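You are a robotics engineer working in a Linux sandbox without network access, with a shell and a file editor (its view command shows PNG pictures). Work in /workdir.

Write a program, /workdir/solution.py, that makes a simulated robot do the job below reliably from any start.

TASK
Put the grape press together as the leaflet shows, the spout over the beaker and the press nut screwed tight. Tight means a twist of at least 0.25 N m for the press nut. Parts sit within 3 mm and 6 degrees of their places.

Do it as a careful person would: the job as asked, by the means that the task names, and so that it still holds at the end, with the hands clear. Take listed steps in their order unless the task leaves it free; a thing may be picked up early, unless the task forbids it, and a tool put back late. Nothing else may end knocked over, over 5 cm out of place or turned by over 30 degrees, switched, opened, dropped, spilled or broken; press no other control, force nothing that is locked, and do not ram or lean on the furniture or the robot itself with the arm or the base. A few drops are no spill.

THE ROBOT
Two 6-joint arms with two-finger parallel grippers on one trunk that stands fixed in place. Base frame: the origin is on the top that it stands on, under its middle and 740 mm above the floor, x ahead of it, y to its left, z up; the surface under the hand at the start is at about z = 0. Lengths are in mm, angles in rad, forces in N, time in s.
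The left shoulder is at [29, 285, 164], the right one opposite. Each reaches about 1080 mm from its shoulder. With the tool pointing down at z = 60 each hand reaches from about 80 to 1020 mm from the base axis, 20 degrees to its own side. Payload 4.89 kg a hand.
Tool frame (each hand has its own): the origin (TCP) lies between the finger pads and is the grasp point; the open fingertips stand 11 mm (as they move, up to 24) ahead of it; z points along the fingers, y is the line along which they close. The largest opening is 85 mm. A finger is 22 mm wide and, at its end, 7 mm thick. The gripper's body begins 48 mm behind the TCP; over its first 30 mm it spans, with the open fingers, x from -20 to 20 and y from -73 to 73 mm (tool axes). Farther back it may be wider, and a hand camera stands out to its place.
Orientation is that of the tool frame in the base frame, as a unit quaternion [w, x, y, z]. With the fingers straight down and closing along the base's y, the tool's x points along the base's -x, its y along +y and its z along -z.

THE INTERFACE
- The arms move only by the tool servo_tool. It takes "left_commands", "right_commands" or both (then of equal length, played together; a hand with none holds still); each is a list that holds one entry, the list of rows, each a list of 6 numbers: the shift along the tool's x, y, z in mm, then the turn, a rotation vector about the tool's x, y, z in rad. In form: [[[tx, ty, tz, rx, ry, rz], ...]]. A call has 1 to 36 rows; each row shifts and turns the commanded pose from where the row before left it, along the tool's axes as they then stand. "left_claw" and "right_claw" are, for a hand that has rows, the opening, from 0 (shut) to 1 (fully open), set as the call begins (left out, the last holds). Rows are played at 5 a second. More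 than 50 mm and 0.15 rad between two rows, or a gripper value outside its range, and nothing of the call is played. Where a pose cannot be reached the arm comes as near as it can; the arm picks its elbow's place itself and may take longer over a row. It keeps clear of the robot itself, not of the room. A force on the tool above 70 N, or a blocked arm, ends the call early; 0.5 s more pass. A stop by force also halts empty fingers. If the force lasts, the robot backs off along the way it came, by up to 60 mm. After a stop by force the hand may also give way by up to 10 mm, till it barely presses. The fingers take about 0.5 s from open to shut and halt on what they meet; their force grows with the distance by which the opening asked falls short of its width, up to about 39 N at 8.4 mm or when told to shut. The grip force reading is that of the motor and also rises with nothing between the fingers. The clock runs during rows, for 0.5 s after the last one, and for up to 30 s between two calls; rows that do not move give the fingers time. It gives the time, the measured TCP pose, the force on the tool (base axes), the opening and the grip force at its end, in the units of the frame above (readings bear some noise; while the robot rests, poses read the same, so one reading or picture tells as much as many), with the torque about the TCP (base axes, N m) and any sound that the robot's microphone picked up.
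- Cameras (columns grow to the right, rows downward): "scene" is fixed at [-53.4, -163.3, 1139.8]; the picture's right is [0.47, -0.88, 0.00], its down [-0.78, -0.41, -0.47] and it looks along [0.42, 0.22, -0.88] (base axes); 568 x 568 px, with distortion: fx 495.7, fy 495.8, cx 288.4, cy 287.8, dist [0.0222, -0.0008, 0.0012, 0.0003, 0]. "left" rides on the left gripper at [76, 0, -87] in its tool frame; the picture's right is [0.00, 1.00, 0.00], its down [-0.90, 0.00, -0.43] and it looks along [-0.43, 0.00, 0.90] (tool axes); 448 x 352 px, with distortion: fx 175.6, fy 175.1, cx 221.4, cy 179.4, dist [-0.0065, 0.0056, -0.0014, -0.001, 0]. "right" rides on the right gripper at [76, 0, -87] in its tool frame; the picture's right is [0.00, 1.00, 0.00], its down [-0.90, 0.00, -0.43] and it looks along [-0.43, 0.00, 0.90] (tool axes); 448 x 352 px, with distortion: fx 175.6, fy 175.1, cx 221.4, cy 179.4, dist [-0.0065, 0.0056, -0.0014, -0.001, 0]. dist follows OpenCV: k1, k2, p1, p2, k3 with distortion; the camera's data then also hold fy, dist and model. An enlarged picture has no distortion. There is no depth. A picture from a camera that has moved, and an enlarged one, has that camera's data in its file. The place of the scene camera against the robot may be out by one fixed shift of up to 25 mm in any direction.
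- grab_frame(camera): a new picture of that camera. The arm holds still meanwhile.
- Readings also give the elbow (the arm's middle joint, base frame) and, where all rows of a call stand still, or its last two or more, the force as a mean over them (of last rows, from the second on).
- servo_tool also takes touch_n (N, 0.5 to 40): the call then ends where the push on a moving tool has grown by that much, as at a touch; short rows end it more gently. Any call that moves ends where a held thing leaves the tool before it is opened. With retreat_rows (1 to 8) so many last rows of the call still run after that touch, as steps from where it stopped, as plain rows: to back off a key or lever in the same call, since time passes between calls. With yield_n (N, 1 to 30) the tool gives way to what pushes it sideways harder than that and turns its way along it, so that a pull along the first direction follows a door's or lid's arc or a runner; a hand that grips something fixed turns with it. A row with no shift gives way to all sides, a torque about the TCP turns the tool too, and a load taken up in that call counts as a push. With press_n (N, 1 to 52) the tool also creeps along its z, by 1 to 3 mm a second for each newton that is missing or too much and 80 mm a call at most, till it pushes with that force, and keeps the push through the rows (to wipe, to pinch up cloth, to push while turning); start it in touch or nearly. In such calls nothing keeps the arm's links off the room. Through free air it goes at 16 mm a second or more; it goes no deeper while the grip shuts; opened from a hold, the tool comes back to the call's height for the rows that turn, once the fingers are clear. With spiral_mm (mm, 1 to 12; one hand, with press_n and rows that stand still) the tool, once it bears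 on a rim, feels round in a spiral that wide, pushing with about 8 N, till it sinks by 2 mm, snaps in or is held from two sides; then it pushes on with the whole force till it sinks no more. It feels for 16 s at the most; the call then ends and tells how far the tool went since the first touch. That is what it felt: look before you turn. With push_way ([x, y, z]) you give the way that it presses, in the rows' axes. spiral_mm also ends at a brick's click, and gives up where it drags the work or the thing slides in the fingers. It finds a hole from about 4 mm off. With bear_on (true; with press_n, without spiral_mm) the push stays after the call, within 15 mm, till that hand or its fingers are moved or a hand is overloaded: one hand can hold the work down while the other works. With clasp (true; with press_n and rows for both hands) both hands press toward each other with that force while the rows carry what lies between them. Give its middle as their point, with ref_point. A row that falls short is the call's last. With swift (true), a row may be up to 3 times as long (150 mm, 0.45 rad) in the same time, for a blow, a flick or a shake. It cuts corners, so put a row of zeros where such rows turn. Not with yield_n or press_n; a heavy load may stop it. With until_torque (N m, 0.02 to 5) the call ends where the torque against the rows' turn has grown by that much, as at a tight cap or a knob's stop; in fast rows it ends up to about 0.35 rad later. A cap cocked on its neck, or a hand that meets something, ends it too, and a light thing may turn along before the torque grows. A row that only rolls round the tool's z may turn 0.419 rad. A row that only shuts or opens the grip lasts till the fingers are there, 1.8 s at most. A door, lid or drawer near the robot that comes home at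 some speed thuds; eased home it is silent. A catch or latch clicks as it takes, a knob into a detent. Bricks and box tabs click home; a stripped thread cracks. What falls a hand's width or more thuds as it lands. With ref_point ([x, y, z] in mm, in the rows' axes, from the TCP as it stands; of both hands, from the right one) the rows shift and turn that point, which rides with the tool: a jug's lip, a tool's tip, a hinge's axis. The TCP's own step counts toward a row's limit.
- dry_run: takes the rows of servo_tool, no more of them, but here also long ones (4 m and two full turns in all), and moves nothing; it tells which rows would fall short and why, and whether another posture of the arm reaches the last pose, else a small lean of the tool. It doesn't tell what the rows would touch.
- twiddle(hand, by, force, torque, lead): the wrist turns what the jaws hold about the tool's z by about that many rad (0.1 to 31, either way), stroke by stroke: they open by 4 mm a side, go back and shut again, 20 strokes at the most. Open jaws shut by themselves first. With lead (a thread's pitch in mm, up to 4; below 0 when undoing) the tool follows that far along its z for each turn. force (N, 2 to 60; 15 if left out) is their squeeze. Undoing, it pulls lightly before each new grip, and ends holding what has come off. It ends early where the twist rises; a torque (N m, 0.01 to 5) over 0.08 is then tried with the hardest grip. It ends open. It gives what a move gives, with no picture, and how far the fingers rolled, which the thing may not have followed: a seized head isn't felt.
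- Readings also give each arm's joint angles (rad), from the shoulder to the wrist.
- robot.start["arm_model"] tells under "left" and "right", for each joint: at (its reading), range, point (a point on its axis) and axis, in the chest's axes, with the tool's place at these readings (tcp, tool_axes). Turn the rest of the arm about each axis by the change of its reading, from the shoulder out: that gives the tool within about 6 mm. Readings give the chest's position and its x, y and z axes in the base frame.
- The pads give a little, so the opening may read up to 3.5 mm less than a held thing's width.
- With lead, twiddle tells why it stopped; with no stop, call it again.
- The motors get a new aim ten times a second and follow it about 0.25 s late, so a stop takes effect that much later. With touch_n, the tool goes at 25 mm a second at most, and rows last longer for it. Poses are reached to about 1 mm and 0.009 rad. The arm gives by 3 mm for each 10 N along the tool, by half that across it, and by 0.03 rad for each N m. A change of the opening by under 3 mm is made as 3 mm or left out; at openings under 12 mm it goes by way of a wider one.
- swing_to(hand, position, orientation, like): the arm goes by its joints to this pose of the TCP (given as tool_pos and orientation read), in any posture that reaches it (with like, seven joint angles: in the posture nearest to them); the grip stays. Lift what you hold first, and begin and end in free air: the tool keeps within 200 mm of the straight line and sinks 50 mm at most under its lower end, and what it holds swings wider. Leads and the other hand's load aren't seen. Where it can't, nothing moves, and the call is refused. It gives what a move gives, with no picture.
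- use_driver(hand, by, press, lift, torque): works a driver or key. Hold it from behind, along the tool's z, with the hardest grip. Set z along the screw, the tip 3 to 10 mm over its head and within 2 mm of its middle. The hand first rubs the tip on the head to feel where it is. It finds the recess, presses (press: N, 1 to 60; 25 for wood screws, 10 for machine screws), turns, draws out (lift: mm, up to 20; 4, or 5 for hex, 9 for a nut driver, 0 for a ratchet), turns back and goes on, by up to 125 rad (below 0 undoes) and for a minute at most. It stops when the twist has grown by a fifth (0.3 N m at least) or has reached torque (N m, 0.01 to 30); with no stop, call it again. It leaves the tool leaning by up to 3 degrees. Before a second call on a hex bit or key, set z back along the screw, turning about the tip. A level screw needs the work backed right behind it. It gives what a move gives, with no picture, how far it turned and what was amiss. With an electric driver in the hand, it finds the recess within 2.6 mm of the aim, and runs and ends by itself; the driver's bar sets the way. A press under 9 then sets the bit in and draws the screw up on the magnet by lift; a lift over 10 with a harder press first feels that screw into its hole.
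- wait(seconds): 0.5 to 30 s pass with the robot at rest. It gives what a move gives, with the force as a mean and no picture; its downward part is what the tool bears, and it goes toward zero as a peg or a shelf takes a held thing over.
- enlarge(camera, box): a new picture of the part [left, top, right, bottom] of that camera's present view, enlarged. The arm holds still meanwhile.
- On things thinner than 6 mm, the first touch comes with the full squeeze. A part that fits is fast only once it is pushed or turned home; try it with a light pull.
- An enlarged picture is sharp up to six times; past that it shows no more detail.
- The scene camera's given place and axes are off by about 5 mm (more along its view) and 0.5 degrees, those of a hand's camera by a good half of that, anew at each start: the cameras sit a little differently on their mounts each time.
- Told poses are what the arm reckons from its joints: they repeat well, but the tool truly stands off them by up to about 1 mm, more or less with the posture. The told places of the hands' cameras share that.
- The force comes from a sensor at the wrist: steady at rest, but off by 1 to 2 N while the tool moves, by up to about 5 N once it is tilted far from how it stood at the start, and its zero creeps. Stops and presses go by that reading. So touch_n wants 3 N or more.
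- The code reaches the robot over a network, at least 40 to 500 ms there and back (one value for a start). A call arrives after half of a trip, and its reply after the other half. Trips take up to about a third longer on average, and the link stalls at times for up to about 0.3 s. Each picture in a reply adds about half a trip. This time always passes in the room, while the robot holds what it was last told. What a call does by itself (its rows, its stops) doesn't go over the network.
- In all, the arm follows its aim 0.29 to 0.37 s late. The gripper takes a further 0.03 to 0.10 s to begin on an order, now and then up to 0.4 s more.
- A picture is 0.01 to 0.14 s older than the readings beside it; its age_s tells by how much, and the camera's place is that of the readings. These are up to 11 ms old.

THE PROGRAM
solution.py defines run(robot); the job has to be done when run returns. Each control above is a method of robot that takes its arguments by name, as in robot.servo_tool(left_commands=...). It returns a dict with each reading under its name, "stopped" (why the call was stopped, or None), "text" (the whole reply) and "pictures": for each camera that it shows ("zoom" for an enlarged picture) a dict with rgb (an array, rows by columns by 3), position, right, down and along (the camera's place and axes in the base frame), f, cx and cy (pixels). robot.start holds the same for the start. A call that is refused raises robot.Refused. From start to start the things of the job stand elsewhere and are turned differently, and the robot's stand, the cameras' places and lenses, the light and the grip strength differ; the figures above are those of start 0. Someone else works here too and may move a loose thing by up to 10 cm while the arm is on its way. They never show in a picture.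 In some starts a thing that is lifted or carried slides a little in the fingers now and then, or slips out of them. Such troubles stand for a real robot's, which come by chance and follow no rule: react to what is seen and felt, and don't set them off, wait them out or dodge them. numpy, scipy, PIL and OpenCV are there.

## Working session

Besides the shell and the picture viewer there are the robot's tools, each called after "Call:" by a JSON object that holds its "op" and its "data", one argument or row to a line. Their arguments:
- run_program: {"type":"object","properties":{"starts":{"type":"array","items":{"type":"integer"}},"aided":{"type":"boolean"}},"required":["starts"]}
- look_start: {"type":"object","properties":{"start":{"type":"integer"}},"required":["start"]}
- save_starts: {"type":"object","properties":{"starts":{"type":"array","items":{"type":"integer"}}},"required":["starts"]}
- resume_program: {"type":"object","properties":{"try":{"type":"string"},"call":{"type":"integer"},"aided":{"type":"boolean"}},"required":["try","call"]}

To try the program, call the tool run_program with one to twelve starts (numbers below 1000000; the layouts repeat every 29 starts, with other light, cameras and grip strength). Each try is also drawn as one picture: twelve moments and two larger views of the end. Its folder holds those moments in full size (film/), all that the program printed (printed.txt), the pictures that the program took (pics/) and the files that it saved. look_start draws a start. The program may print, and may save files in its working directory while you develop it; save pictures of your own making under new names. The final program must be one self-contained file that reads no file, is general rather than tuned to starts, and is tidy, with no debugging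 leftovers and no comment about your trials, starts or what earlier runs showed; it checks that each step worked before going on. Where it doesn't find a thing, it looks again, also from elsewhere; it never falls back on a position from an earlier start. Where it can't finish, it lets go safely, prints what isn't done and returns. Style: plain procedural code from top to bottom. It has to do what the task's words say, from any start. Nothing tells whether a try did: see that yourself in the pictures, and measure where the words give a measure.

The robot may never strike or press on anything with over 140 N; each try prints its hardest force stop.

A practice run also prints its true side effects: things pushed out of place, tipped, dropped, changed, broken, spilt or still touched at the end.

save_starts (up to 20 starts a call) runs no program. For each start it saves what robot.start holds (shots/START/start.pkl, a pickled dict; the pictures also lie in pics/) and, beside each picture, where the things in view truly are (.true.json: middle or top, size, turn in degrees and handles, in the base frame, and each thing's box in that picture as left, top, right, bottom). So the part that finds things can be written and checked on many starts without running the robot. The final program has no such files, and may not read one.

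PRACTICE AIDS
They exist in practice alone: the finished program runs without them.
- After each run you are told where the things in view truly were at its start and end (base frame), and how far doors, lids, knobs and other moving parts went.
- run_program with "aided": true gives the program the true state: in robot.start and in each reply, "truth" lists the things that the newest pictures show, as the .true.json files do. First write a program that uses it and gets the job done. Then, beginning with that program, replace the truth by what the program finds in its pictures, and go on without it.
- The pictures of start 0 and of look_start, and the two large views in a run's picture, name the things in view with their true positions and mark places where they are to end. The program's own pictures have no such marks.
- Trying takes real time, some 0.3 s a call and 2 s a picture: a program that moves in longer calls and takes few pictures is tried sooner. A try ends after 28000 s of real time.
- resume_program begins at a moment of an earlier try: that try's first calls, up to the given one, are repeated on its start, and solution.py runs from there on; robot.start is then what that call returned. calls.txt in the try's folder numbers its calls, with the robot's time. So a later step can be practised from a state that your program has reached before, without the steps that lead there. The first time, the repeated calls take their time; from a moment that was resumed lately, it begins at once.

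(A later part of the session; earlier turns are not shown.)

```bash
cd /workdir && cat src/c_vision.py
```

```text
# ---------------------------------------------------------------- pictures

def camera_pose(hand, tool):
    mount = STATE["mount"][hand]
    pose = tool @ shift(*(CAMERA_PLACE + mount[:3])) @ turn(*mount[3:])
    pose[:3, :3] = pose[:3, :3] @ CAMERA_AXES
    return pose


def project(view, points):
    seen = moved(inverse(camera_pose(view["hand"], view["tool"])), points)
    return view["centre"] + view["f"] * seen[..., :2] / np.maximum(seen[..., 2:], 1.0)


def depth_in(view, points):
    return moved(inverse(camera_pose(view["hand"], view["tool"])), points)[..., 2]


def sample(image, pixels):
    flat = pixels.reshape(-1, pixels.shape[-2], 2).astype(np.float32)
    values = cv2.remap(image, flat, None, cv2.INTER_LINEAR, borderMode=cv2.BORDER_CONSTANT)
    return values.reshape(*pixels.shape[:-1], -1)


def edge_ways(image):
    """The normal of the edge at each pixel, as a vector at twice its angle, and the grain of the image."""
    across = cv2.Sobel(image, cv2.CV_32F, 1, 0) / 8
    down = cv2.Sobel(image, cv2.CV_32F, 0, 1) / 8
    xx, yy, xy = (across * across).sum(2), (down * down).sum(2), (across * down).sum(2)
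    grain = max(0.5, float(np.sqrt(np.percentile(xx + yy, 35))))
    floor = (1.5 * grain + 0.012 * image.mean(2)) ** 2 * 2
    return np.dstack([xx - yy, 2 * xy]) / (xx + yy + floor)[..., None], grain


def make_view(hand, picture, tool, opening):
    """A picture with what is needed to match edges in it."""
    image = cv2.GaussianBlur(picture["rgb"].astype(np.float32), (0, 0), 1.0)
    ways, grain = edge_ways(image)
    return {"hand": hand, "tool": tool, "opening": opening, "image": image, "ways": ways, "grain": grain,
            "f": picture["f"], "centre": np.array([picture["cx"], picture["cy"]])}


# ---------------------------------------------------------------- shapes

def rectangle(x, y, height):
    """The sides of a level rectangle with these half lengths, as pairs of corners."""
    corners = [(x, y, height), (-x, y, height), (-x, -y, height), (x, -y, height)]
    return list(zip(corners, corners[1:] + corners[:1]))


def stave_lines(foot):
    """The edges of a stave from this height up, as pairs of corners."""
    x, y, z = STAVE_SIZE * [0.5, 0.5, 1]
    lines = rectangle(x, y, z - CHAMFER) + rectangle(x - CHAMFER, y - CHAMFER, z) + rectangle(x, y, foot)
    return lines + [(corner, (*corner[:2], z - CHAMFER)) for corner, _ in rectangle(x, y, foot)]


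def make_shape(name):
    """Edge points with their directions, and the solids that can hide them."""
    edges, boxes, walls, tubes, section = [], [], [], [], None
    if name in OUTLINES:
        outline = OUTLINES[name]
        edges = [circle(r, z, int(np.clip(1.6 * r, 24, 90))) for r, z in outline if r > 0]
        section = np.zeros((4 * 240, 4 * 90), np.uint8)
        cv2.fillPoly(section, [np.round(4 * np.array(outline)).astype(np.int32)], 1)
        section = cv2.erode(section, np.ones((3, 3), np.uint8))
        walls = [(ra, za, zb) for (ra, za), (rb, zb) in zip(outline, outline[1:]) if ra == rb and 8 < zb - za < 100]
    if name == "pan":
        edges = [(p[p[:, 0] < 73], t[p[:, 0] < 73]) for p, t in edges]
        edges += [segment((80, y, 23.5), (105, y, 23.5), 2.0) for y in (-12, -9, 9, 12)]
        ends = [segment((r, y, 19.5), (r + 2.5, y, 19.5)) for r in (44.4, 57.5) for y in (-8, 8)]
        edges += [(moved(turn(z=angle), p), moved(turn(z=angle), t)) for angle in SOCKET_ANGLES for p, t in ends]
    if name == "nut":
        tubes = [(*segment((17 * way, 0, 15.6), (44 * way, 0, 15.6), 2.0), 5.0) for way in (-1, 1)]
    if name == "beaker":
        edges = [edges[0], edges[-1]]
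        tubes = [(*circle(24.8, 44.7, 60), 1.7)]
    if name == "stand":
        edges += [segment(np.add(a, BOARD_MIDDLE), np.add(b, BOARD_MIDDLE), 6.0) for a, b in rectangle(135.25, 95, 0)]
        points, ways = circle(27.1, BOARD_TOP, 40)
        edges.append((points + [RECESS_X, 0, 0], ways))
    stave = [(np.array([0, 0, 50.0]), STAVE_SIZE / 2 - inset) for inset in ((0.2, 0.2, 1.7), (1.7, 1.7, 0.2))]
    bar_top = RACK_TOP - MAT_TOP
    if name == "stave":
        edges = [segment(a, b, 3.0 if a[2] != b[2] else 1.5 if a[1] == b[1] else 0.6) for a, b in stave_lines(CHAMFER)]
        boxes = stave
    if name in ("bars", "rack"):
        edges = [segment((-135, y, bar_top), (135, y, bar_top), 8.0) for y in (-39, -16, 16, 39)]
        boxes = [(np.array([0, y, 0]), np.array([133.7, 11.3, bar_top - 0.3])) for y in (-27.5, 27.5)]
    if name == "bars":
        slots = [np.add(side, [x, y, 0]) for x, y in RACK_PLACES for side in rectangle(13.5, 5, bar_top)]
        edges += [segment(*side) for side in slots]
        edges += [segment((x, y - 11, bar_top), (x, y + 11, bar_top)) for x in (-134, 134) for y in (-27.5, 27.5)]
    if name == "rack":
        for x, y in RACK_PLACES:
            edges += [segment(np.add(a, [x, y, 0]), np.add(b, [x, y, 0]), 4.0 if a[2] > 50 else 14.0)
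                      for a, b in stave_lines(bar_top) if a[2] < STAVE_SIZE[2]]
            boxes.append((stave[0][0] + [x, y, 0], stave[0][1]))
    return {"points": np.vstack([e[0] for e in edges]), "ways": np.vstack([e[1] for e in edges]),
            "boxes": boxes, "walls": walls, "tubes": tubes, "section": section}


SHAPES = {name: make_shape(name) for name in [*OUTLINES, "stave", "bars", "rack"]}


def inside(name, points):
    shape = SHAPES[name]
    found = np.zeros(points.shape[:-1], bool)
    if shape["section"] is not None:
        rows, columns = shape["section"].shape
        column = np.minimum(np.round(4 * np.hypot(points[..., 0], points[..., 1])), columns - 1).astype(int)
        row = np.clip(np.round(4 * points[..., 2]), -1, rows - 1).astype(int)
        found |= shape["section"][row, column] > 0
    for middle, half in shape["boxes"]:
        found |= (np.abs(points - middle) < half).all(-1)
    return found


def inside_gripper(points, opening):
    x, y, z = np.abs(points[..., 0]), np.abs(points[..., 1]) - opening / 2, points[..., 2] - fingertip(opening)
    pads = (x < 12) & (y > -0.3) & (y < 14) & (z < 1) & (z > -45)
    links = (x < 20) & (y > np.minimum(3, z + 52)) & (y < 60) & (z < -33)
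    return pads | links


def seen_edges(name, pose, view, others=()):
    """Those edge points of a thing that the camera can see, in the thing's frame."""
    shape = SHAPES[name]
    eye = moved(inverse(pose), place_of(camera_pose(view["hand"], view["tool"])))
    edges = [(shape["points"], shape["ways"])]
    for radius, low, high in shape["walls"]:
        if length(eye[:2]) > 1.3 * radius:
            for side in (-1, 1):
                angle = np.arctan2(eye[1], eye[0]) + side * np.arccos(radius / length(eye[:2]))
                x, y = radius * np.cos(angle), radius * np.sin(angle)
                edges.append(segment((x, y, low), (x, y, high), 2.5))
    for points, ways, radius in shape["tubes"]:
        aside = np.cross(eye - points, ways)
        edges += [(points + side * aside / np.linalg.norm(aside, axis=1, keepdims=True), ways) for side in (-radius, radius)]
    points, ways = np.vstack([e[0] for e in edges]), np.vstack([e[1] for e in edges])
    pixels = project(view, moved(pose, points))
    rows, columns = view["image"].shape[:2]
    keep = (pixels > 3).all(1) & (pixels[:, 0] < columns - 4) & (pixels[:, 1] < rows - 4)
    points, ways = points[keep], ways[keep]
    sight = eye - points
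    far = np.linalg.norm(sight, axis=1, keepdims=True)
    steps = np.minimum(np.r_[0.7:20:1.0, 20:170:2.5], far)
    rays = points[:, None] + steps[..., None] * (sight / far)[:, None]
    hidden = inside(name, rays).any(1)
    for other, where in others:
        if apart(where, pose) < 330:
            hidden |= inside(other, moved(inverse(where) @ pose, rays[:, 2:])).any(1)
    near_hand = eye - np.minimum(np.r_[40:150:3.0], far)[..., None] * (sight / far)[:, None]
    hidden |= inside_gripper(moved(inverse(view["tool"]) @ pose, near_hand), view["opening"]).any(1)
    return points[~hidden], ways[~hidden]


def edge_pixels(view, pose, points, ways):
    """Where edge points fall in the picture, and the edges' normals there."""
    pixels = project(view, moved(pose, points))
    along = project(view, moved(pose, points + 0.2 * ways)) - pixels
    along /= np.maximum(np.linalg.norm(along, axis=1, keepdims=True), 1e-9)
    return pixels, np.stack([along[:, 1], -along[:, 0]], 1)


# ---------------------------------------------------------------- fitting

def nearest_edges(view, pixels, normals, reach):
    """The offset of the likeliest picture edge along each normal, and whether there is one."""
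    steps = np.arange(-reach - 1.0, reach + 1.01, 0.5)
    along = np.stack([-normals[:, 1], normals[:, 0]], 1)
    lines = pixels[:, None] + steps[:, None] * normals[:, None]
    rows, columns = view["image"].shape[:2]
    profile = sum(sample(view["image"], np.clip(lines + side * along[:, None], 0, [columns - 1, rows - 1]))
                  for side in (-2.0, 0.0, 2.0)) / 3
    slope = np.linalg.norm(profile[:, 2:] - profile[:, :-2], axis=2)
    steps = steps[2:-2]
    before, here, after = slope[:, :-2], slope[:, 1:-1], slope[:, 2:]
    peaks = (here >= before) & (here >= after) & (here > 1.8 * view["grain"])
    best = np.argmax(peaks * np.sqrt(here) * np.exp(-(steps / reach) ** 2), 1)
    pick = np.arange(len(best)), best
    bend = np.minimum(before[pick] - 2 * here[pick] + after[pick], -1e-6)
    return steps[best] + np.clip(0.25 * (before[pick] - after[pick]) / bend, -0.5, 0.5), peaks[pick]


def support(name, pose, view, others=()):
    """How well the thing's edges lie on edges of the picture: about 0 (not at all) to 1."""
    points, ways = seen_edges(name, pose, view, others)
    if len(points) < 15:
        return 0.0
    pixels, normals = edge_pixels(view, pose, points, ways)
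    offsets, found = nearest_edges(view, pixels, normals, 3)
    doubled = np.stack([normals[:, 0] ** 2 - normals[:, 1] ** 2, 2 * normals[:, 0] * normals[:, 1]], 1)
    agree = (sample(view["ways"], pixels[None])[0] * doubled).sum(1)
    return float(np.mean(found * np.exp(-(offsets / 2.0) ** 2) * np.clip(2 * agree, 0, 1)))


def refine(name, pose, views, loose, reaches=(8, 5, 3, 3), others=(), calibrate=False):
    """Draws a pose onto the pictures' edges. loose tells how far each of its six freedoms may go.

    With calibrate, the camera's place on its mount is solved for as well.
    """
    first, hand = pose, views[0]["hand"]
    pivot = (0, 0, STAVE_SIZE[2] if name == "stave" else 0)
    stiffness = 1 / np.r_[loose, [6, 6, 6, 0.01, 0.01, 0.01] if calibrate else [1e-6] * 6] ** 2
    for reach in reaches:
        matches = []
        for view in views:
            points, ways = seen_edges(name, pose, view, others)
            if len(points) >= 10:
                pixels, normals = edge_pixels(view, pose, points, ways)
                offsets, found = nearest_edges(view, pixels, normals, reach)
                matches.append((view, points[found], normals[found], (pixels + offsets[:, None] * normals)[found]))
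        for _ in range(4 if matches else 0):
            slopes, misses = [], []
            for view, points, normals, targets in matches:
                camera, world = camera_pose(hand, view["tool"]), moved(pose, points)
                seen = moved(inverse(camera), world)
                pull = np.c_[normals, -(normals * seen[:, :2]).sum(1) / seen[:, 2]] @ camera[:3, :3].T
                pull *= view["f"] / seen[:, 2:]
                axes = view["tool"][:3, :3]
                slopes.append(np.c_[pull, np.cross(world - moved(pose, pivot), pull),
                                    -pull @ axes, -np.cross(world - place_of(camera), pull) @ axes])
                misses.append(((project(view, world) - targets) * normals).sum(1))
            slopes, misses = np.vstack(slopes), np.concatenate(misses)
            weights = 0.3 / (1 + (misses / (0.3 * reach)) ** 2)
            drift = np.r_[moved(pose, pivot) - moved(first, pivot), turn_of(pose @ inverse(first)),
                          STATE["mount"][hand] * calibrate]
            step = -np.linalg.solve(slopes.T @ (slopes * weights[:, None]) + np.diag(stiffness),
                                    slopes.T @ (weights * misses) + stiffness * drift)
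            pose = shift(*step[:3]) @ turned_about(pose, moved(pose, pivot), step[3:6])
            if calibrate:
                STATE["mount"][hand] = STATE["mount"][hand] + step[6:]
    return pose


def slide_to_fit(name, guesses, view, reach, others=()):
    """Slides each guessed pose across the picture by up to reach; gives (score, pose), the best first."""
    eye = camera_pose(view["hand"], view["tool"])
    ways_map = cv2.GaussianBlur(view["ways"], (0, 0), 2.0)
    results = []
    for pose in guesses:
        points, ways = seen_edges(name, pose, view, others)
        if len(points) < 15:
            continue
        points, ways = points[::1 + len(points) // 200], ways[::1 + len(points) // 200]
        pixels, normals = edge_pixels(view, pose, points, ways)
        middle = moved(pose, points.mean(0))
        scale = view["f"] / max(moved(inverse(eye), middle)[2], 1.0)
        span = np.arange(-round(reach * scale / 3), round(reach * scale / 3) + 1) * 3.0
        slides = np.stack(np.meshgrid(span, span), -1).reshape(-1, 2)
        doubled = np.stack([normals[:, 0] ** 2 - normals[:, 1] ** 2, 2 * normals[:, 0] * normals[:, 1]], 1)
        scores = (sample(ways_map, pixels + slides[:, None]) * doubled).sum(2).mean(1)
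        best = int(np.argmax(scores))
        step, sight = eye[:3, :2] @ slides[best] / scale, middle - place_of(eye)
        if abs(sight[2]) > 0.5 * length(sight):
            step -= sight * step[2] / sight[2]
        results.append((float(scores[best]), shift(*step) @ pose))
    return sorted(results, key=lambda result: -result[0])


def best_fit(name, guesses, views, reach, loose, others=(), keep=5):
    """The pose that fits all views best, from many guesses, with its worst support in any view."""
    def rated(pose):
        supports = [support(name, pose, view, others) for view in views]
        return np.mean(supports), min(supports), pose

    fits = []
    for _, pose in slide_to_fit(name, guesses, views[0], reach, others)[:keep]:
        pose = refine(name, pose, views[:1], loose, (10, 6, 4), others)
        fits.append(rated(refine(name, pose, views, loose, (8, 5, 3, 3) if views[1:] else (3, 3), others)))
    if not fits:
        return guesses[0], 0.0
    # Rims and chamfers show as close pairs of lines, so the neighbours of the best fit are tried too.
    pose = max(fits, key=lambda fit: fit[0])[2]
    for x, y in ((2, 0), (-2, 0), (0, 2), (0, -2)):
        if loose[0 if x else 1] >= 1:
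            fits.append(rated(refine(name, shift(x, y) @ pose, views, loose, (4, 3, 3), others)))
    _, worst, pose = max(fits, key=lambda fit: fit[0])
    return pose, worst


# ---------------------------------------------------------------- finding by colour

def colour_features(view):
    """The picture in the terms of COLOURS."""
    logs = np.log(view["image"] + 4)
    features = np.dstack([logs[..., 0] - logs[..., 1], logs[..., 2] - logs[..., 1], logs[..., 1]])
    features[..., :2] -= STATE["cast"][view["hand"]]
    ground = np.zeros(features.shape[:2], bool)
    for colour in ("mat", "table", "oak"):
        ground |= np.abs(features[..., :2] - COLOURS[colour][0][:2]).max(2) < 0.08
    features[..., 2] -= np.median(features[..., 2][ground] if ground.mean() > 0.05 else features[..., 2])
    return features


def note_colour_cast(view):
    """Takes a camera's colour cast from a picture that shows a mat."""
    features = colour_features(view)
    blueness = features[..., 1] - features[..., 0]
    mat = features[blueness > np.percentile(blueness, 98) - 0.15]
    STATE["cast"][view["hand"]] = STATE["cast"][view["hand"]] + np.median(mat[:, :2], 0) - COLOURS["mat"][0][:2]


def likeness(features, colour):
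    middle, spread = COLOURS[colour]
    return np.exp(-0.5 * (((features - middle) / spread) ** 2).sum(-1)).astype(np.float32)


def plan_grid(view, cell=2.0):
    """The x and y of a square grid on the table under the camera."""
    x, y, z = place_of(camera_pose(view["hand"], view["tool"]))
    span = np.arange(-0.85 * z, 0.85 * z, cell)
    return np.stack(np.meshgrid(x + span, y + span, indexing="ij"), -1)


def plan_of(view, image, grid, height):
    """An image of the view laid out on the grid at this height, with the gripper blanked."""
    pixels = project(view, np.dstack([grid, np.full(grid.shape[:2], float(height))]))
    ahead = pixels[..., 1:] < view["centre"][1] + 0.14 * view["f"]
    return np.squeeze(sample(image, pixels) * ahead)


def mean_over(plan, mask):
    """At each cell of a plan, the mean of the plan under a mask that is centred there."""
    return cv2.filter2D(plan.astype(np.float32), -1, mask / mask.sum(), borderType=cv2.BORDER_CONSTANT)


def peaks_of(score, grid, count):
    """The indices of the best cells that lie well apart."""
    score, peaks = score.copy(), []
    for _ in range(count):
        peaks.append(np.unravel_index(np.argmax(score), score.shape))
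        score[np.linalg.norm(grid - grid[peaks[-1]], axis=2) < 40] = 0
    return peaks


def all_but(view, bodies):
    """A mask of the picture that is 0 over these convex bodies, each given by points."""
    mask = np.ones(view["image"].shape[:2], np.float32)
    for points in bodies:
        cv2.fillConvexPoly(mask, cv2.convexHull(np.clip(project(view, points), -9999, 9999).astype(np.int32)), 0.0)
    return mask


def spots(name, view, bodies, count):
    """The likeliest places of a thing in a picture from above, as (score, pose); over 1 is a plain sighting."""
    plain, height, rings = LOOKS[name]
    features, grid = colour_features(view), plan_grid(view)
    score = plan_of(view, all_but(view, bodies), grid, height) / plain
    for colour, inner, outer, level in rings:
        radii = 2.0 * np.hypot(*np.mgrid[-outer // 2:outer // 2 + 1, -outer // 2:outer // 2 + 1])
        plan = plan_of(view, likeness(features, colour.split()[-1]), grid, level)
        share = np.clip(mean_over(plan, (radii >= inner) & (radii <= outer)), 0, 1)
        score *= (1 - share) ** 2 if colour.startswith("not") else share
    return [(float(score[peak]), shift(*grid[peak], height)) for peak in peaks_of(score, grid, count)]


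def red_way(view, pose, angles, points):
    """The one of these turns of a pose about its axis that puts the points on the most red."""
    red = likeness(colour_features(view), "red")
    poses = [pose @ turn(z=angle) for angle in angles]
    return max(poses, key=lambda each: sample(red, project(view, moved(each, points))[None]).mean())


def rack_guesses(view, bodies):
    """Poses of the rack near the long strip of oak that a picture from above shows."""
    grid = plan_grid(view, 5.0)
    plan = plan_of(view, likeness(colour_features(view), "oak") * all_but(view, bodies), grid, 55.0)
    x, y = 5.0 * np.mgrid[-36:37, -36:37]
    best = []
    for angle in np.radians(np.arange(0, 180, 5)):
        along, across = np.abs(x * np.cos(angle) + y * np.sin(angle)), np.abs(y * np.cos(angle) - x * np.sin(angle))
        strip = (along < 140) & (across < 42)
        border = (along < 165) & (across < 85) & ((along > 145) | (across > 60))
        score = mean_over(plan, strip) - 2 * mean_over(plan, border)
        best.append((score.max(), angle, grid[np.unravel_index(np.argmax(score), score.shape)]))
    _, angle, place = max(best, key=lambda each: each[0])
    return [shift(*place, MAT_TOP) @ turn(z=angle + twist) for twist in np.radians(np.arange(-8, 9, 2))]


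# ---------------------------------------------------------------- finding a stave in any pose

def add_clues(view, things):
    """Adds to a view, for each pixel: the way of its edge, whether it is oak, and how far off the known things are."""
    points = np.vstack([moved(pose, BODIES[name]) for name, pose in things])
    depth = np.full(view["image"].shape[:2], 2000.0, np.float32)
    pixels = np.round(project(view, points)).astype(int)
    within = (pixels >= 0).all(1) & (pixels < depth.shape[::-1]).all(1)
    np.minimum.at(depth, tuple(pixels[within].T[::-1]), depth_in(view, points[within]).astype(np.float32))
    depth = cv2.erode(depth, np.ones((3 + 2 * int(view["f"] / 400),) * 2, np.uint8))
    oak = (likeness(colour_features(view), "oak") > 0.03).astype(np.float32)
    known = np.zeros_like(view["ways"])
    for name, pose in things:
        if name in SHAPES:
            pixels, normals = edge_pixels(view, pose, *seen_edges(name, pose, view))
            for pixel, (x, y) in zip(pixels, normals):
                ends = np.round(pixel + np.outer([-1, 1], [-y, x]) * view["f"] / 90).astype(int).tolist()
                cv2.line(known, *ends, (x * x - y * y, 2 * x * y), 4)
    unknown = (known * view["ways"]).sum(2) < 0.85 * np.linalg.norm(view["ways"], axis=2)
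    ways = view["ways"] * (unknown * cv2.dilate(oak, np.ones((7, 7), np.uint8)))[..., None]
    view["clues"] = np.dstack([cv2.GaussianBlur(ways, (0, 0), 1.0), oak, depth]).astype(np.float32)


def read_clues(view, starts, ends, count):
    """At so many points of each line: how well an edge agrees with it, the oak there, and whether it is in sight."""
    points = starts[:, None] + (ends - starts)[:, None] * ((np.arange(count) + 0.5) / count)[:, None]
    x, y = (project(view, ends) - project(view, starts)).T[..., None]
    clues = sample(view["clues"], project(view, points))
    in_sight = (depth_in(view, points) < clues[..., 3] - 3) & (points[..., 2] > -2)
    agree = (clues[..., 0] * (y * y - x * x) - clues[..., 1] * 2 * x * y) / (x * x + y * y + 1e-6)
    return np.maximum(agree, 0), clues[..., 2], in_sight


def stave_scores(views, middles, axes):
    """How well staves with these middles and axes match the views: about 0 to 1."""
    def points(signs):
        return middles + axes @ (signs * STAVE_SIZE / 2)

    total = 0.0
    for view in views:
        eye = np.einsum("nij,ni->nj", axes, place_of(camera_pose(view["hand"], view["tool"])) - middles)
        found = expected = 0.0
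        for along, count in ((np.array([0, 0, 1]), 8), (np.array([1, 0, 0]), 4)):
            for signs in itertools.product(*[(0,) if each else (-1, 1) for each in along]):
                starts, ends = points(signs - along), points(signs + along)
                agree, _, in_sight = read_clues(view, starts, ends, count)
                weight = np.sqrt(np.linalg.norm(project(view, ends) - project(view, starts), axis=1))
                weight *= np.choose((eye * signs > STAVE_SIZE / 2).sum(1), [0.0, 1.0, 0.4])
                found, expected = found + weight * (agree * in_sight).mean(1), expected + weight
        _, oak, in_sight = read_clues(view, points(np.array([0, 0, -1])), points(np.array([0, 0, 1])), 10)
        total += found / np.maximum(expected, 1) * np.where(in_sight, oak, 1).mean(1) ** 2
    return total / len(views)


def stave_edges(views, chance):
    """Lines in space, as middles and directions, that lie on oak edges in all views and belong to nothing known."""
    middles, ways = [], []
    for view in views:
        camera, clues = camera_pose(view["hand"], view["tool"]), view["clues"]
        strength = np.hypot(clues[..., 0], clues[..., 1]).ravel().astype(float) ** 4 + 1e-12
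        rows, columns = np.divmod(chance.choice(strength.size, 30000, p=strength / strength.sum()), clues.shape[1])
        angles = np.arctan2(clues[rows, columns, 1], clues[rows, columns, 0]) / 2
        rays = np.c_[(np.c_[columns, rows] - view["centre"]) / view["f"], np.ones(len(rows))] @ camera[:3, :3].T
        heights = 5 + 165 * chance.random(len(rows)) ** 2
        middles.append(place_of(camera) + rays * ((heights - camera[2, 3]) / np.minimum(rays[:, 2], -0.1))[:, None])
        way = np.c_[-np.sin(angles), np.cos(angles)] @ camera[:3, :2].T + rays * np.tan(chance.normal(0, 0.6, (len(rows), 1)))
        ways.append(way / np.linalg.norm(way, axis=1, keepdims=True))
    scores = []
    for middle, way in zip(middles, ways):
        readings = [read_clues(view, middle - 25 * way, middle + 25 * way, 6) for view in views]
        scores.append(np.prod([(agree * in_sight).mean(1) + 0.05 for agree, _, in_sight in readings], 0))
    middles, ways = np.vstack(middles), np.vstack(ways)
    best = best_apart(np.concatenate(scores), middles, 6, 40)
    return middles[best], ways[best]


def best_apart(scores, places, each, groups):
    """The indices of the best scores: so many in each of so many small regions."""
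    order, chosen = np.argsort(-scores), []
    for _ in range(groups):
        near = np.linalg.norm(places[order] - places[order[:1]], axis=1) < 20
        chosen += list(order[near][:each])
        order = order[~near]
    return chosen


def stray_staves(views, things):
    """The likeliest poses of a stave that is none of the known things, as (score, pose), from views that overlap."""
    chance = np.random.default_rng(len(STATE["tried"]))
    for view in views:
        add_clues(view, things)
    points, ways = (np.repeat(each, 100, 0) for each in stave_edges(views, chance))
    across = np.cross(ways, chance.normal(size=ways.shape))
    across /= np.linalg.norm(across, axis=1, keepdims=True)
    axes = np.stack([across, np.cross(ways, across), ways], 2)
    corners = np.c_[chance.choice([-1, 1], (len(ways), 2)), chance.uniform(-0.6, 0.6, len(ways))] * STAVE_SIZE / 2
    middles = points - np.einsum("nij,nj->ni", axes, corners)
    for spread, groups in ((4.0, 20), (3.0, 12), (2.0, 8), (1.5, 6), (1.0, 5), (0.6, 5)):
        best = np.repeat(best_apart(stave_scores(views, middles, axes), middles, 8, groups), 60)
        steps = spread * chance.normal(size=(len(best), 6)) * (chance.random((len(best), 6)) < 0.5)
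        middles = middles[best] + np.einsum("nij,nj->ni", axes[best], steps[:, :3] * [1, 1, 2])
        axes = axes[best] @ Rotation.from_rotvec(steps[:, 3:] * [0.025, 0.025, 0.1]).as_matrix()
    scores = stave_scores(views, middles, axes)
    poses = np.tile(np.eye(4), (len(middles), 1, 1))
    poses[:, :3, :3], poses[:, :3, 3] = axes, middles - axes[:, :, 2] * STAVE_SIZE[2] / 2
    return [(float(scores[best]), poses[best]) for best in best_apart(scores, middles, 1, 3)]
```

```bash
cd /workdir && cat src/d_look.py
```

```text
# ---------------------------------------------------------------- looking

def take_picture(hand, box):
    reply = STATE["robot"].enlarge(camera=hand, box=[int(round(edge)) for edge in box])
    return make_view(hand, reply["pictures"]["zoom"], tool_pose(hand), opening_of(hand))


def look(hand, point, radius):
    """An enlarged picture of what lies within the radius of a point."""
    lens = STATE["lens"][hand]
    rows, columns = lens["rgb"].shape[:2]
    x, y, z = moved(inverse(camera_pose(hand, tool_pose(hand))), point)
    high = np.clip(lens["f"] * radius * length((x, y, z)) / z ** 2, rows / 12, rows / 2)
    wide = high * columns / rows
    column = np.clip(lens["cx"] + lens["f"] * x / z, wide, columns - wide)
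    row = np.clip(lens["cy"] + lens["f"] * y / z, high, rows - high)
    return take_picture(hand, (column - wide, row - high, column + wide, row + high))


def overview(hand, x, y):
    """A wide picture of the table from high above this place."""
    park(other_hand(hand))
    travel(hand, shift(x, y, 400.0) @ DOWN, opening=FULL_OPENING)
    middle = STATE["lens"][hand]["cx"]
    return take_picture(hand, (middle - 130, 0, middle + 130, 204))


def behind_press(hand, point, sight):
    """Whether the press hides a point beside it along this line of sight."""
    offset = (point - place_of(STATE["stand"][hand]))[:2]
    aside = [length(offset + sight[:2] * max(0.0, height - point[2]) / sight[2]) for height in (0, 100, 180)]
    return aside[0] > 70 and (aside[1] < min(100, aside[0]) or aside[2] < 85)


def look_down_on(hand, point, radius, earlier=(), slant=0.0):
    """Looks at a point from about this slant, and from well aside of the earlier views."""
    park(other_hand(hand))
    here, choices, point = tool_pose(hand), [], np.array(point, float)
    sights = [unit(place_of(camera_pose(view["hand"], view["tool"])) - point) for view in earlier]
    height, spread = max(VIEW_HEIGHT, point[2] + 90), max(0.42, 1.4 * slant)
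    for dx, dy in np.mgrid[-200:201:40, -200:201:40].reshape(2, -1).T:
        for roll in {-2.3, -1.6, -0.8, 0.0, 0.8, 1.6, 2.3, round(roll_of(hand, here), 1)}:
            tool = tool_at(hand, (point[0] + dx, point[1] + dy, height), roll=roll)
            camera = camera_pose(hand, tool)
            x, y, z = moved(inverse(camera), point)
            framed = abs(x) < 0.6 * z and max(-0.75 * z, 1.1 * radius - z) < y < 0.05 * z - 0.5 * radius
            if framed and strain(hand, tool) < MOST_STRAIN:
                sight = unit(place_of(camera) - point)
                cost = abs(np.arccos(sight[2]) - slant) + 3 * strain(hand, tool) + abs(roll - roll_of(hand, here)) / 8
                cost += apart(tool, here) / 1500 + behind_press(hand, point, sight)
                choices.append((cost + sum(5 * max(0.0, spread - length(sight - old)) for old in sights), tool))
    for _, tool in sorted(choices, key=lambda choice: choice[0])[:120:4]:
        if in_reach(hand, route(hand, here, tool)):
            travel(hand, tool, opening=FULL_OPENING)
            return look(hand, point, radius)
    raise RuntimeError("no viewpoint is in reach")


def look_around(hand, point, radius):
    """Views of a point from three sides."""
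    views = []
    for _ in range(3):
        views.append(look_down_on(hand, point, radius, views, slant=0.35))
    return views


def press_bodies(hand, board=False):
    """The outlines of the press, of the beaker in its recess and maybe of the board, to be left out of a search."""
    names = [name for name, _ in STATE["fitted"]]
    bodies = [np.vstack([circle(85 if "pan" in names else 62, z, 12)[0] for z in (65, 100)] +
                        [circle(70 if "stave" in names else 25, 205, 12)[0]])]
    if "beaker" in names:
        bodies.append(np.vstack([circle(38, z, 12)[0] for z in (15, 100)]) + [RECESS_X + 8, 0, 0])
    if board:
        bodies.append([(x, y, BOARD_TOP) for x in (-185, 105) for y in (-105, 105)])
    return [moved(STATE["stand"][hand], body) for body in bodies]


def find_stand():
    """Finds the stand roughly, from above: by its colours or, with parts on it, near where it was."""
    for x, y in ((350, 50), (450, 150), (330, 200), (450, -50)):
        view = overview("left", x, y)
        starts = [(shift(*pose[:2, 3]), 180, 12) for _, pose in spots("stand", view, [], 2)]
        for start, swing, reach in [(STATE["stand"]["left"], 42, 110)] if STATE["fitted"] else starts:
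            guesses = [start @ turn(z=angle) for angle in np.radians(np.arange(-swing, swing, 6))]
            pose, score = best_fit("stand", guesses, [view], reach, (10, 10, 3, 0.002, 0.002, 0.1), keep=3)
            if support("stand", pose, view, fitted_parts(pose)[1:]) > (0.45 if STATE["fitted"] else 0.6):
                return shift(z=-pose[2, 3]) @ pose
    raise RuntimeError("the press stand was not found")


def calibrate(hand, pose):
    """Looks at the stand from many sides, and solves for its pose and for the camera's place on the hand."""
    park(other_hand(hand))
    x, y, _ = place_of(pose)
    STATE["stand"][hand], wide, close = pose, [], []
    if not STATE["fitted"]:
        STATE["mount"][hand] = np.zeros(6)
    for dy, roll in ((110, 0.0), (0, -2.1), (0, 0.0), (0, 2.1), (-110, 0.0)):
        tools = [tool_at(hand, (x + dx, y + dy * side_of(hand), 280.0), roll=roll) for dx in (0, 40, 80)]
        tool = next((tool for tool in tools if in_reach(hand, [tool])), None)
        if tool is not None:
            travel(hand, tool, opening=FULL_OPENING)
            wide.append(look(hand, moved(pose, (0, 0, 100)), 135 if STATE["fitted"] else 95))
            if dy == 0:
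                close.append(look(hand, moved(pose, (0, 0, 212)), 20))
    if len(close) < 2:
        raise RuntimeError("the stand is out of reach")
    loose = (10, 10, 0.3, 0.001, 0.001, 0.1)
    for views, reaches in ((wide, (24, 16, 10, 6, 4, 3)), (wide + close, (8, 5, 3, 3))):
        pose = refine("stand", pose, views, loose, reaches, fitted_parts(pose)[1:], calibrate=not STATE["fitted"])
    if np.mean([support("stand", pose, view, fitted_parts(pose)[1:]) for view in wide]) < 0.5:
        raise RuntimeError("the stand could not be measured")
    STATE["stand"][hand] = pose


def measure_stand():
    """Finds the stand and measures it with both hands."""
    for tries_left in (2, 1, 0):
        try:
            calibrate("left", find_stand())
            return calibrate("right", STATE["stand"]["left"])
        except RuntimeError:
            if not tries_left:
                raise


def stand_is_there(hand, load=()):
    """Whether a new picture shows the stand where it was measured; load is what the hand holds."""
    stand = STATE["stand"][hand]
    view = look(hand, moved(stand, (-30, 0, 50)), 150)
    others = [*fitted_parts(stand)[1:], *load]
    pose, score = best_fit("stand", [stand], [view], 0, (5, 5, 0.3, 0.001, 0.001, 0.03), others)
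    return score > 0.2 and apart(pose, stand) < 4


def find_wall():
    """The y of the table's left edge, where a wall may stand."""
    note_colour_cast(overview("left", 370, 330))
    rows, columns = STATE["lens"]["left"]["rgb"].shape[:2]
    view = take_picture("left", (columns / 2, 0, columns, rows / 2))
    grid = np.stack(np.mgrid[200:460:4.0, NEAREST_WALL - 40:800:4.0], -1)
    table = plan_of(view, likeness(colour_features(view), "table"), grid, 0.0).mean(0)
    beyond = (table < 0.4 * table.max()) & (np.arange(len(table)) > np.argmax(table))
    return max(NEAREST_WALL, grid[0, np.argmax(beyond), 1] - 5)


def note_loose_parts(hand, view):
    """Keeps the places of the parts that lie about in a view, to stay clear of them."""
    middle = place_of(camera_pose(hand, view["tool"]))[:2]
    seen = [part for part in STATE["loose"] if length(part[2][:2, 3] - middle) > 230]
    left = [name for name, _ in STEPS[1 + len(STATE["fitted"]):] if name in LOOKS]
    for name in set(left):
        for score, pose in spots(name, view, press_bodies(hand, board=True), left.count(name)):
            pose, limbs = shift(*pose[:2, 3], MAT_TOP), {"pan": SPOUT, "nut": NUT_BAR}.get(name)
            if score > 1:
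                seen.append((score, name, red_way(view, pose, np.arange(0, 6.3, 0.1), limbs) if limbs else pose))
    STATE["loose"] = []
    for score, name, pose in sorted(seen, key=lambda part: -part[0]):
        if name in left and all(apart(pose, part[2]) > 40 for part in STATE["loose"]):
            STATE["loose"].append((score, name, pose))
            left.remove(name)


def note_mat(hand, view):
    """Keeps the outline of the mat on a hand's side, and its bare spots, each with the radius that is clear."""
    grid = plan_grid(view)
    mat = plan_of(view, likeness(colour_features(view), "mat"), grid, MAT_TOP) > 0.05
    mat &= side_of(hand) * (grid[..., 1] - STATE["stand"][hand][1, 3]) > 0
    room = 2 * cv2.distanceTransform(mat.astype(np.uint8), cv2.DIST_L2, 3)
    seen = [(float(room[peak]), shift(*grid[peak], MAT_TOP)) for peak in peaks_of(room, grid, 6) if room[peak] > 35]
    if seen:
        solid = cv2.morphologyEx(mat.astype(np.uint8), cv2.MORPH_OPEN, np.ones((5, 5), np.uint8)) > 0
        STATE["clear"][hand] = seen
        STATE["mats"][hand] = cv2.boxPoints(cv2.minAreaRect(grid[solid].astype(np.float32)))


def guesses_at(name, rough):
    """Poses in which a part may lie about a rough pose: upright, propped on an edge, or on its side."""
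    tilts = {"pan": (), "nut": (), "washer": (0.25,), "hoop": (0.2,), "plate": (0.3, 2.1), "strainer": (0.3,),
             "block": (0.25, 0.5, 1.57), "beaker": (0.25, 0.5, 1.57)}[name]
    turns = [turn(z=np.radians(a)) for a in {"pan": range(0, 36, 6), "nut": range(0, 180, 8)}.get(name, (0,))]
    turns += [turn(z=np.radians(a)) @ turn(x=tilt) for tilt in tilts for a in range(0, 360, 30 if tilt < 1 else 15)]
    if name == "nut":
        turns += [each @ turn(x=side) for each in turns for side in (1.57, -1.57)]
    x, y, half = *rough[:2, 3], SIZES[name][1] / 2
    return [shift(x, y, foot + half) @ each @ shift(z=-half) for each in turns for foot in (MAT_TOP, 2.0, MAT_TOP + 11)]


def measure(hand, name, rough):
    """The pose of a part near a rough pose from two close views, and its support."""
    if rough[1, 3] * side_of(hand) < -100:
        hand = other_hand(hand)
    others, loose = [*fitted_parts(STATE["stand"][hand]), ("bars", STATE["rack"])], (10, 10, 5, 0.15, 0.15, 0.15)
    radius = max(SIZES[name][0], SIZES[name][1] / 2)
    views = [look_down_on(hand, place_of(rough), radius + 35)]
    pose, score = best_fit(name, guesses_at(name, rough), views, 35, loose, others)
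    if score < 0.3:
        return pose, score
    rough = shift(*middle_of(name, pose))
    views.append(look_down_on(hand, place_of(rough), radius + 22, views))
    pose, score = best_fit(name, [pose] + guesses_at(name, rough), views, 8, loose, others, keep=10)
    if name == "pan":
        pose, score = best_fit(name, [red_way(views[1], pose, SOCKET_ANGLES, SPOUT)], views, 0, loose, others)
    if name == "nut":
        flipped = turned_about(pose, moved(pose, NUT_BAR).mean(0), np.pi * pose[:3, 0])
        pose, score = max((pose, score), best_fit(name, [flipped], views, 4, loose, others), key=lambda fit: fit[1])
    return pose, score


def survey_side(hand, x, y):
    """An overview of a hand's side of the table, with notes taken of what lies there."""
    view = overview(hand, x, side_of(hand) * y)
    note_loose_parts(hand, view)
    note_mat(hand, view)
    return view


def sightings(name, hand):
    """Yields (hand, rough pose) for where a part may lie: on this hand's side of the table first, doubtful ones last."""
    doubtful = []
    for hand in (hand, other_hand(hand)):
        for x, y in ((370, 330), (520, 260), (370, 60), (400, 420)):
            for score, rough in spots(name, survey_side(hand, x, y), press_bodies(hand), 2):
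                score *= 1.0 if rough[0, 3] < WORK_DEPTH + 70 else 0.5
                if score > 0.6:
                    yield hand, rough
                else:
                    doubtful.append((score, hand, rough))
    for _, hand, rough in sorted(doubtful, key=lambda sighting: -sighting[0])[:8]:
        yield hand, rough


def find_part(name, hand):
    """The pose of a part that lies about."""
    fits = []
    for hand, rough in sightings(name, hand):
        try:
            fits.append(measure(hand, name, rough))
        except RuntimeError as trouble:
            print(f"{name}: {trouble}")
        if any(score > 0.55 for _, score in fits):
            break
    pose, score = max(fits, key=lambda fit: fit[1], default=(None, 0.0))
    if score < 0.4:
        raise RuntimeError(f"the {name} was not found")
    return pose


def find_rack():
    """Finds the rack, taking every slot to hold a stave. Gives the hand that saw it."""
    loose = (15, 15, 0.5, 0.002, 0.002, 0.1)
    for hand, (x, y) in itertools.product(HANDS[::-1], ((470, 230), (560, 330), (400, 130))):
        view = overview(hand, x, side_of(hand) * y)
        guesses = rack_guesses(view, press_bodies(hand, board=True)) + ([] if STATE["rack"] is None else [STATE["rack"]])
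        fits = [best_fit(name, guesses, [view], 35, loose, keep=3) for name in ("rack", "bars")]
        rack, score = max(fits, key=lambda fit: fit[1])
        if score > 0.45:
            STATE["rack"], STATE["staves"] = rack, [rack @ shift(*place) for place in RACK_PLACES]
            return hand
    raise RuntimeError("the rack of staves was not found")


def count_staves():
    """Looks anew which of the rack's slots hold a stave."""
    hand = find_rack()
    views, bars = look_around(hand, moved(STATE["rack"], (0, 0, 60)), 160), [("bars", STATE["rack"])]
    poses = [refine("stave", slot, views, (0.9, 0.9, 0.3, 0.01, 0.01, 0.005), (5, 4, 3), bars) for slot in STATE["staves"]]
    STATE["staves"] = [pose for pose in poses if np.median([support("stave", pose, view, bars) for view in views]) > 0.45]


def stray_near(place):
    """The pose of a stave that lies or leans somewhere about this place, or None."""
    hand = "left" if place[1] > 150 else "right"
    things = fitted_parts(STATE["stand"][hand]) + loose_things()
    others = [thing for thing in things if thing[0] in ("stand", "pan", "stave", "bars")]
    for score, rough in stray_staves(look_around(hand, (*place, 50), 170), things):
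        if score > 0.25:
            views = look_around(hand, middle_of("stave", rough), 80)
            score, pose = stray_staves(views, things)[0]
            pose = refine("stave", pose, views, (2, 2, 2, 0.03, 0.03, 0.03), (4, 3, 3), others)
            if score > 0.35 and np.median([support("stave", pose, view, others) for view in views]) > 0.5:
                return pose
    return None


def find_stray():
    """The pose of a stave that has got out of the rack. The search begins where it was last seen or held."""
    start = middle_of("stave", STATE["strays"].pop()) if STATE["strays"] else STATE["released"]
    survey_side("right", 370, 330)
    places = sorted(itertools.product((260, 450), range(-500, 401, 180)), key=lambda place: length(place - start[:2]))
    for place in [start[:2], *places]:
        try:
            pose = stray_near(place)
        except RuntimeError as trouble:
            print(f"stave: {trouble}")
        else:
            if pose is not None:
                STATE["strays"].append(pose)
                return pose
    raise RuntimeError("a stave that is missing from the rack was not found")


def find_stave(troubles):
    """The pose of the next stave. One that has got out of the rack comes first, but is put off if it gives trouble."""
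    if troubles or not STATE["staves"]:
        count_staves()
    missing = len(RACK_PLACES) - len(STATE["staves"]) - [name for name, _ in STATE["fitted"]].count("stave")
    if missing <= 0:
        STATE["strays"] = []
    elif troubles % 2 or not STATE["staves"]:
        return find_stray()
    return STATE["staves"][troubles // 3 % len(STATE["staves"])]
```

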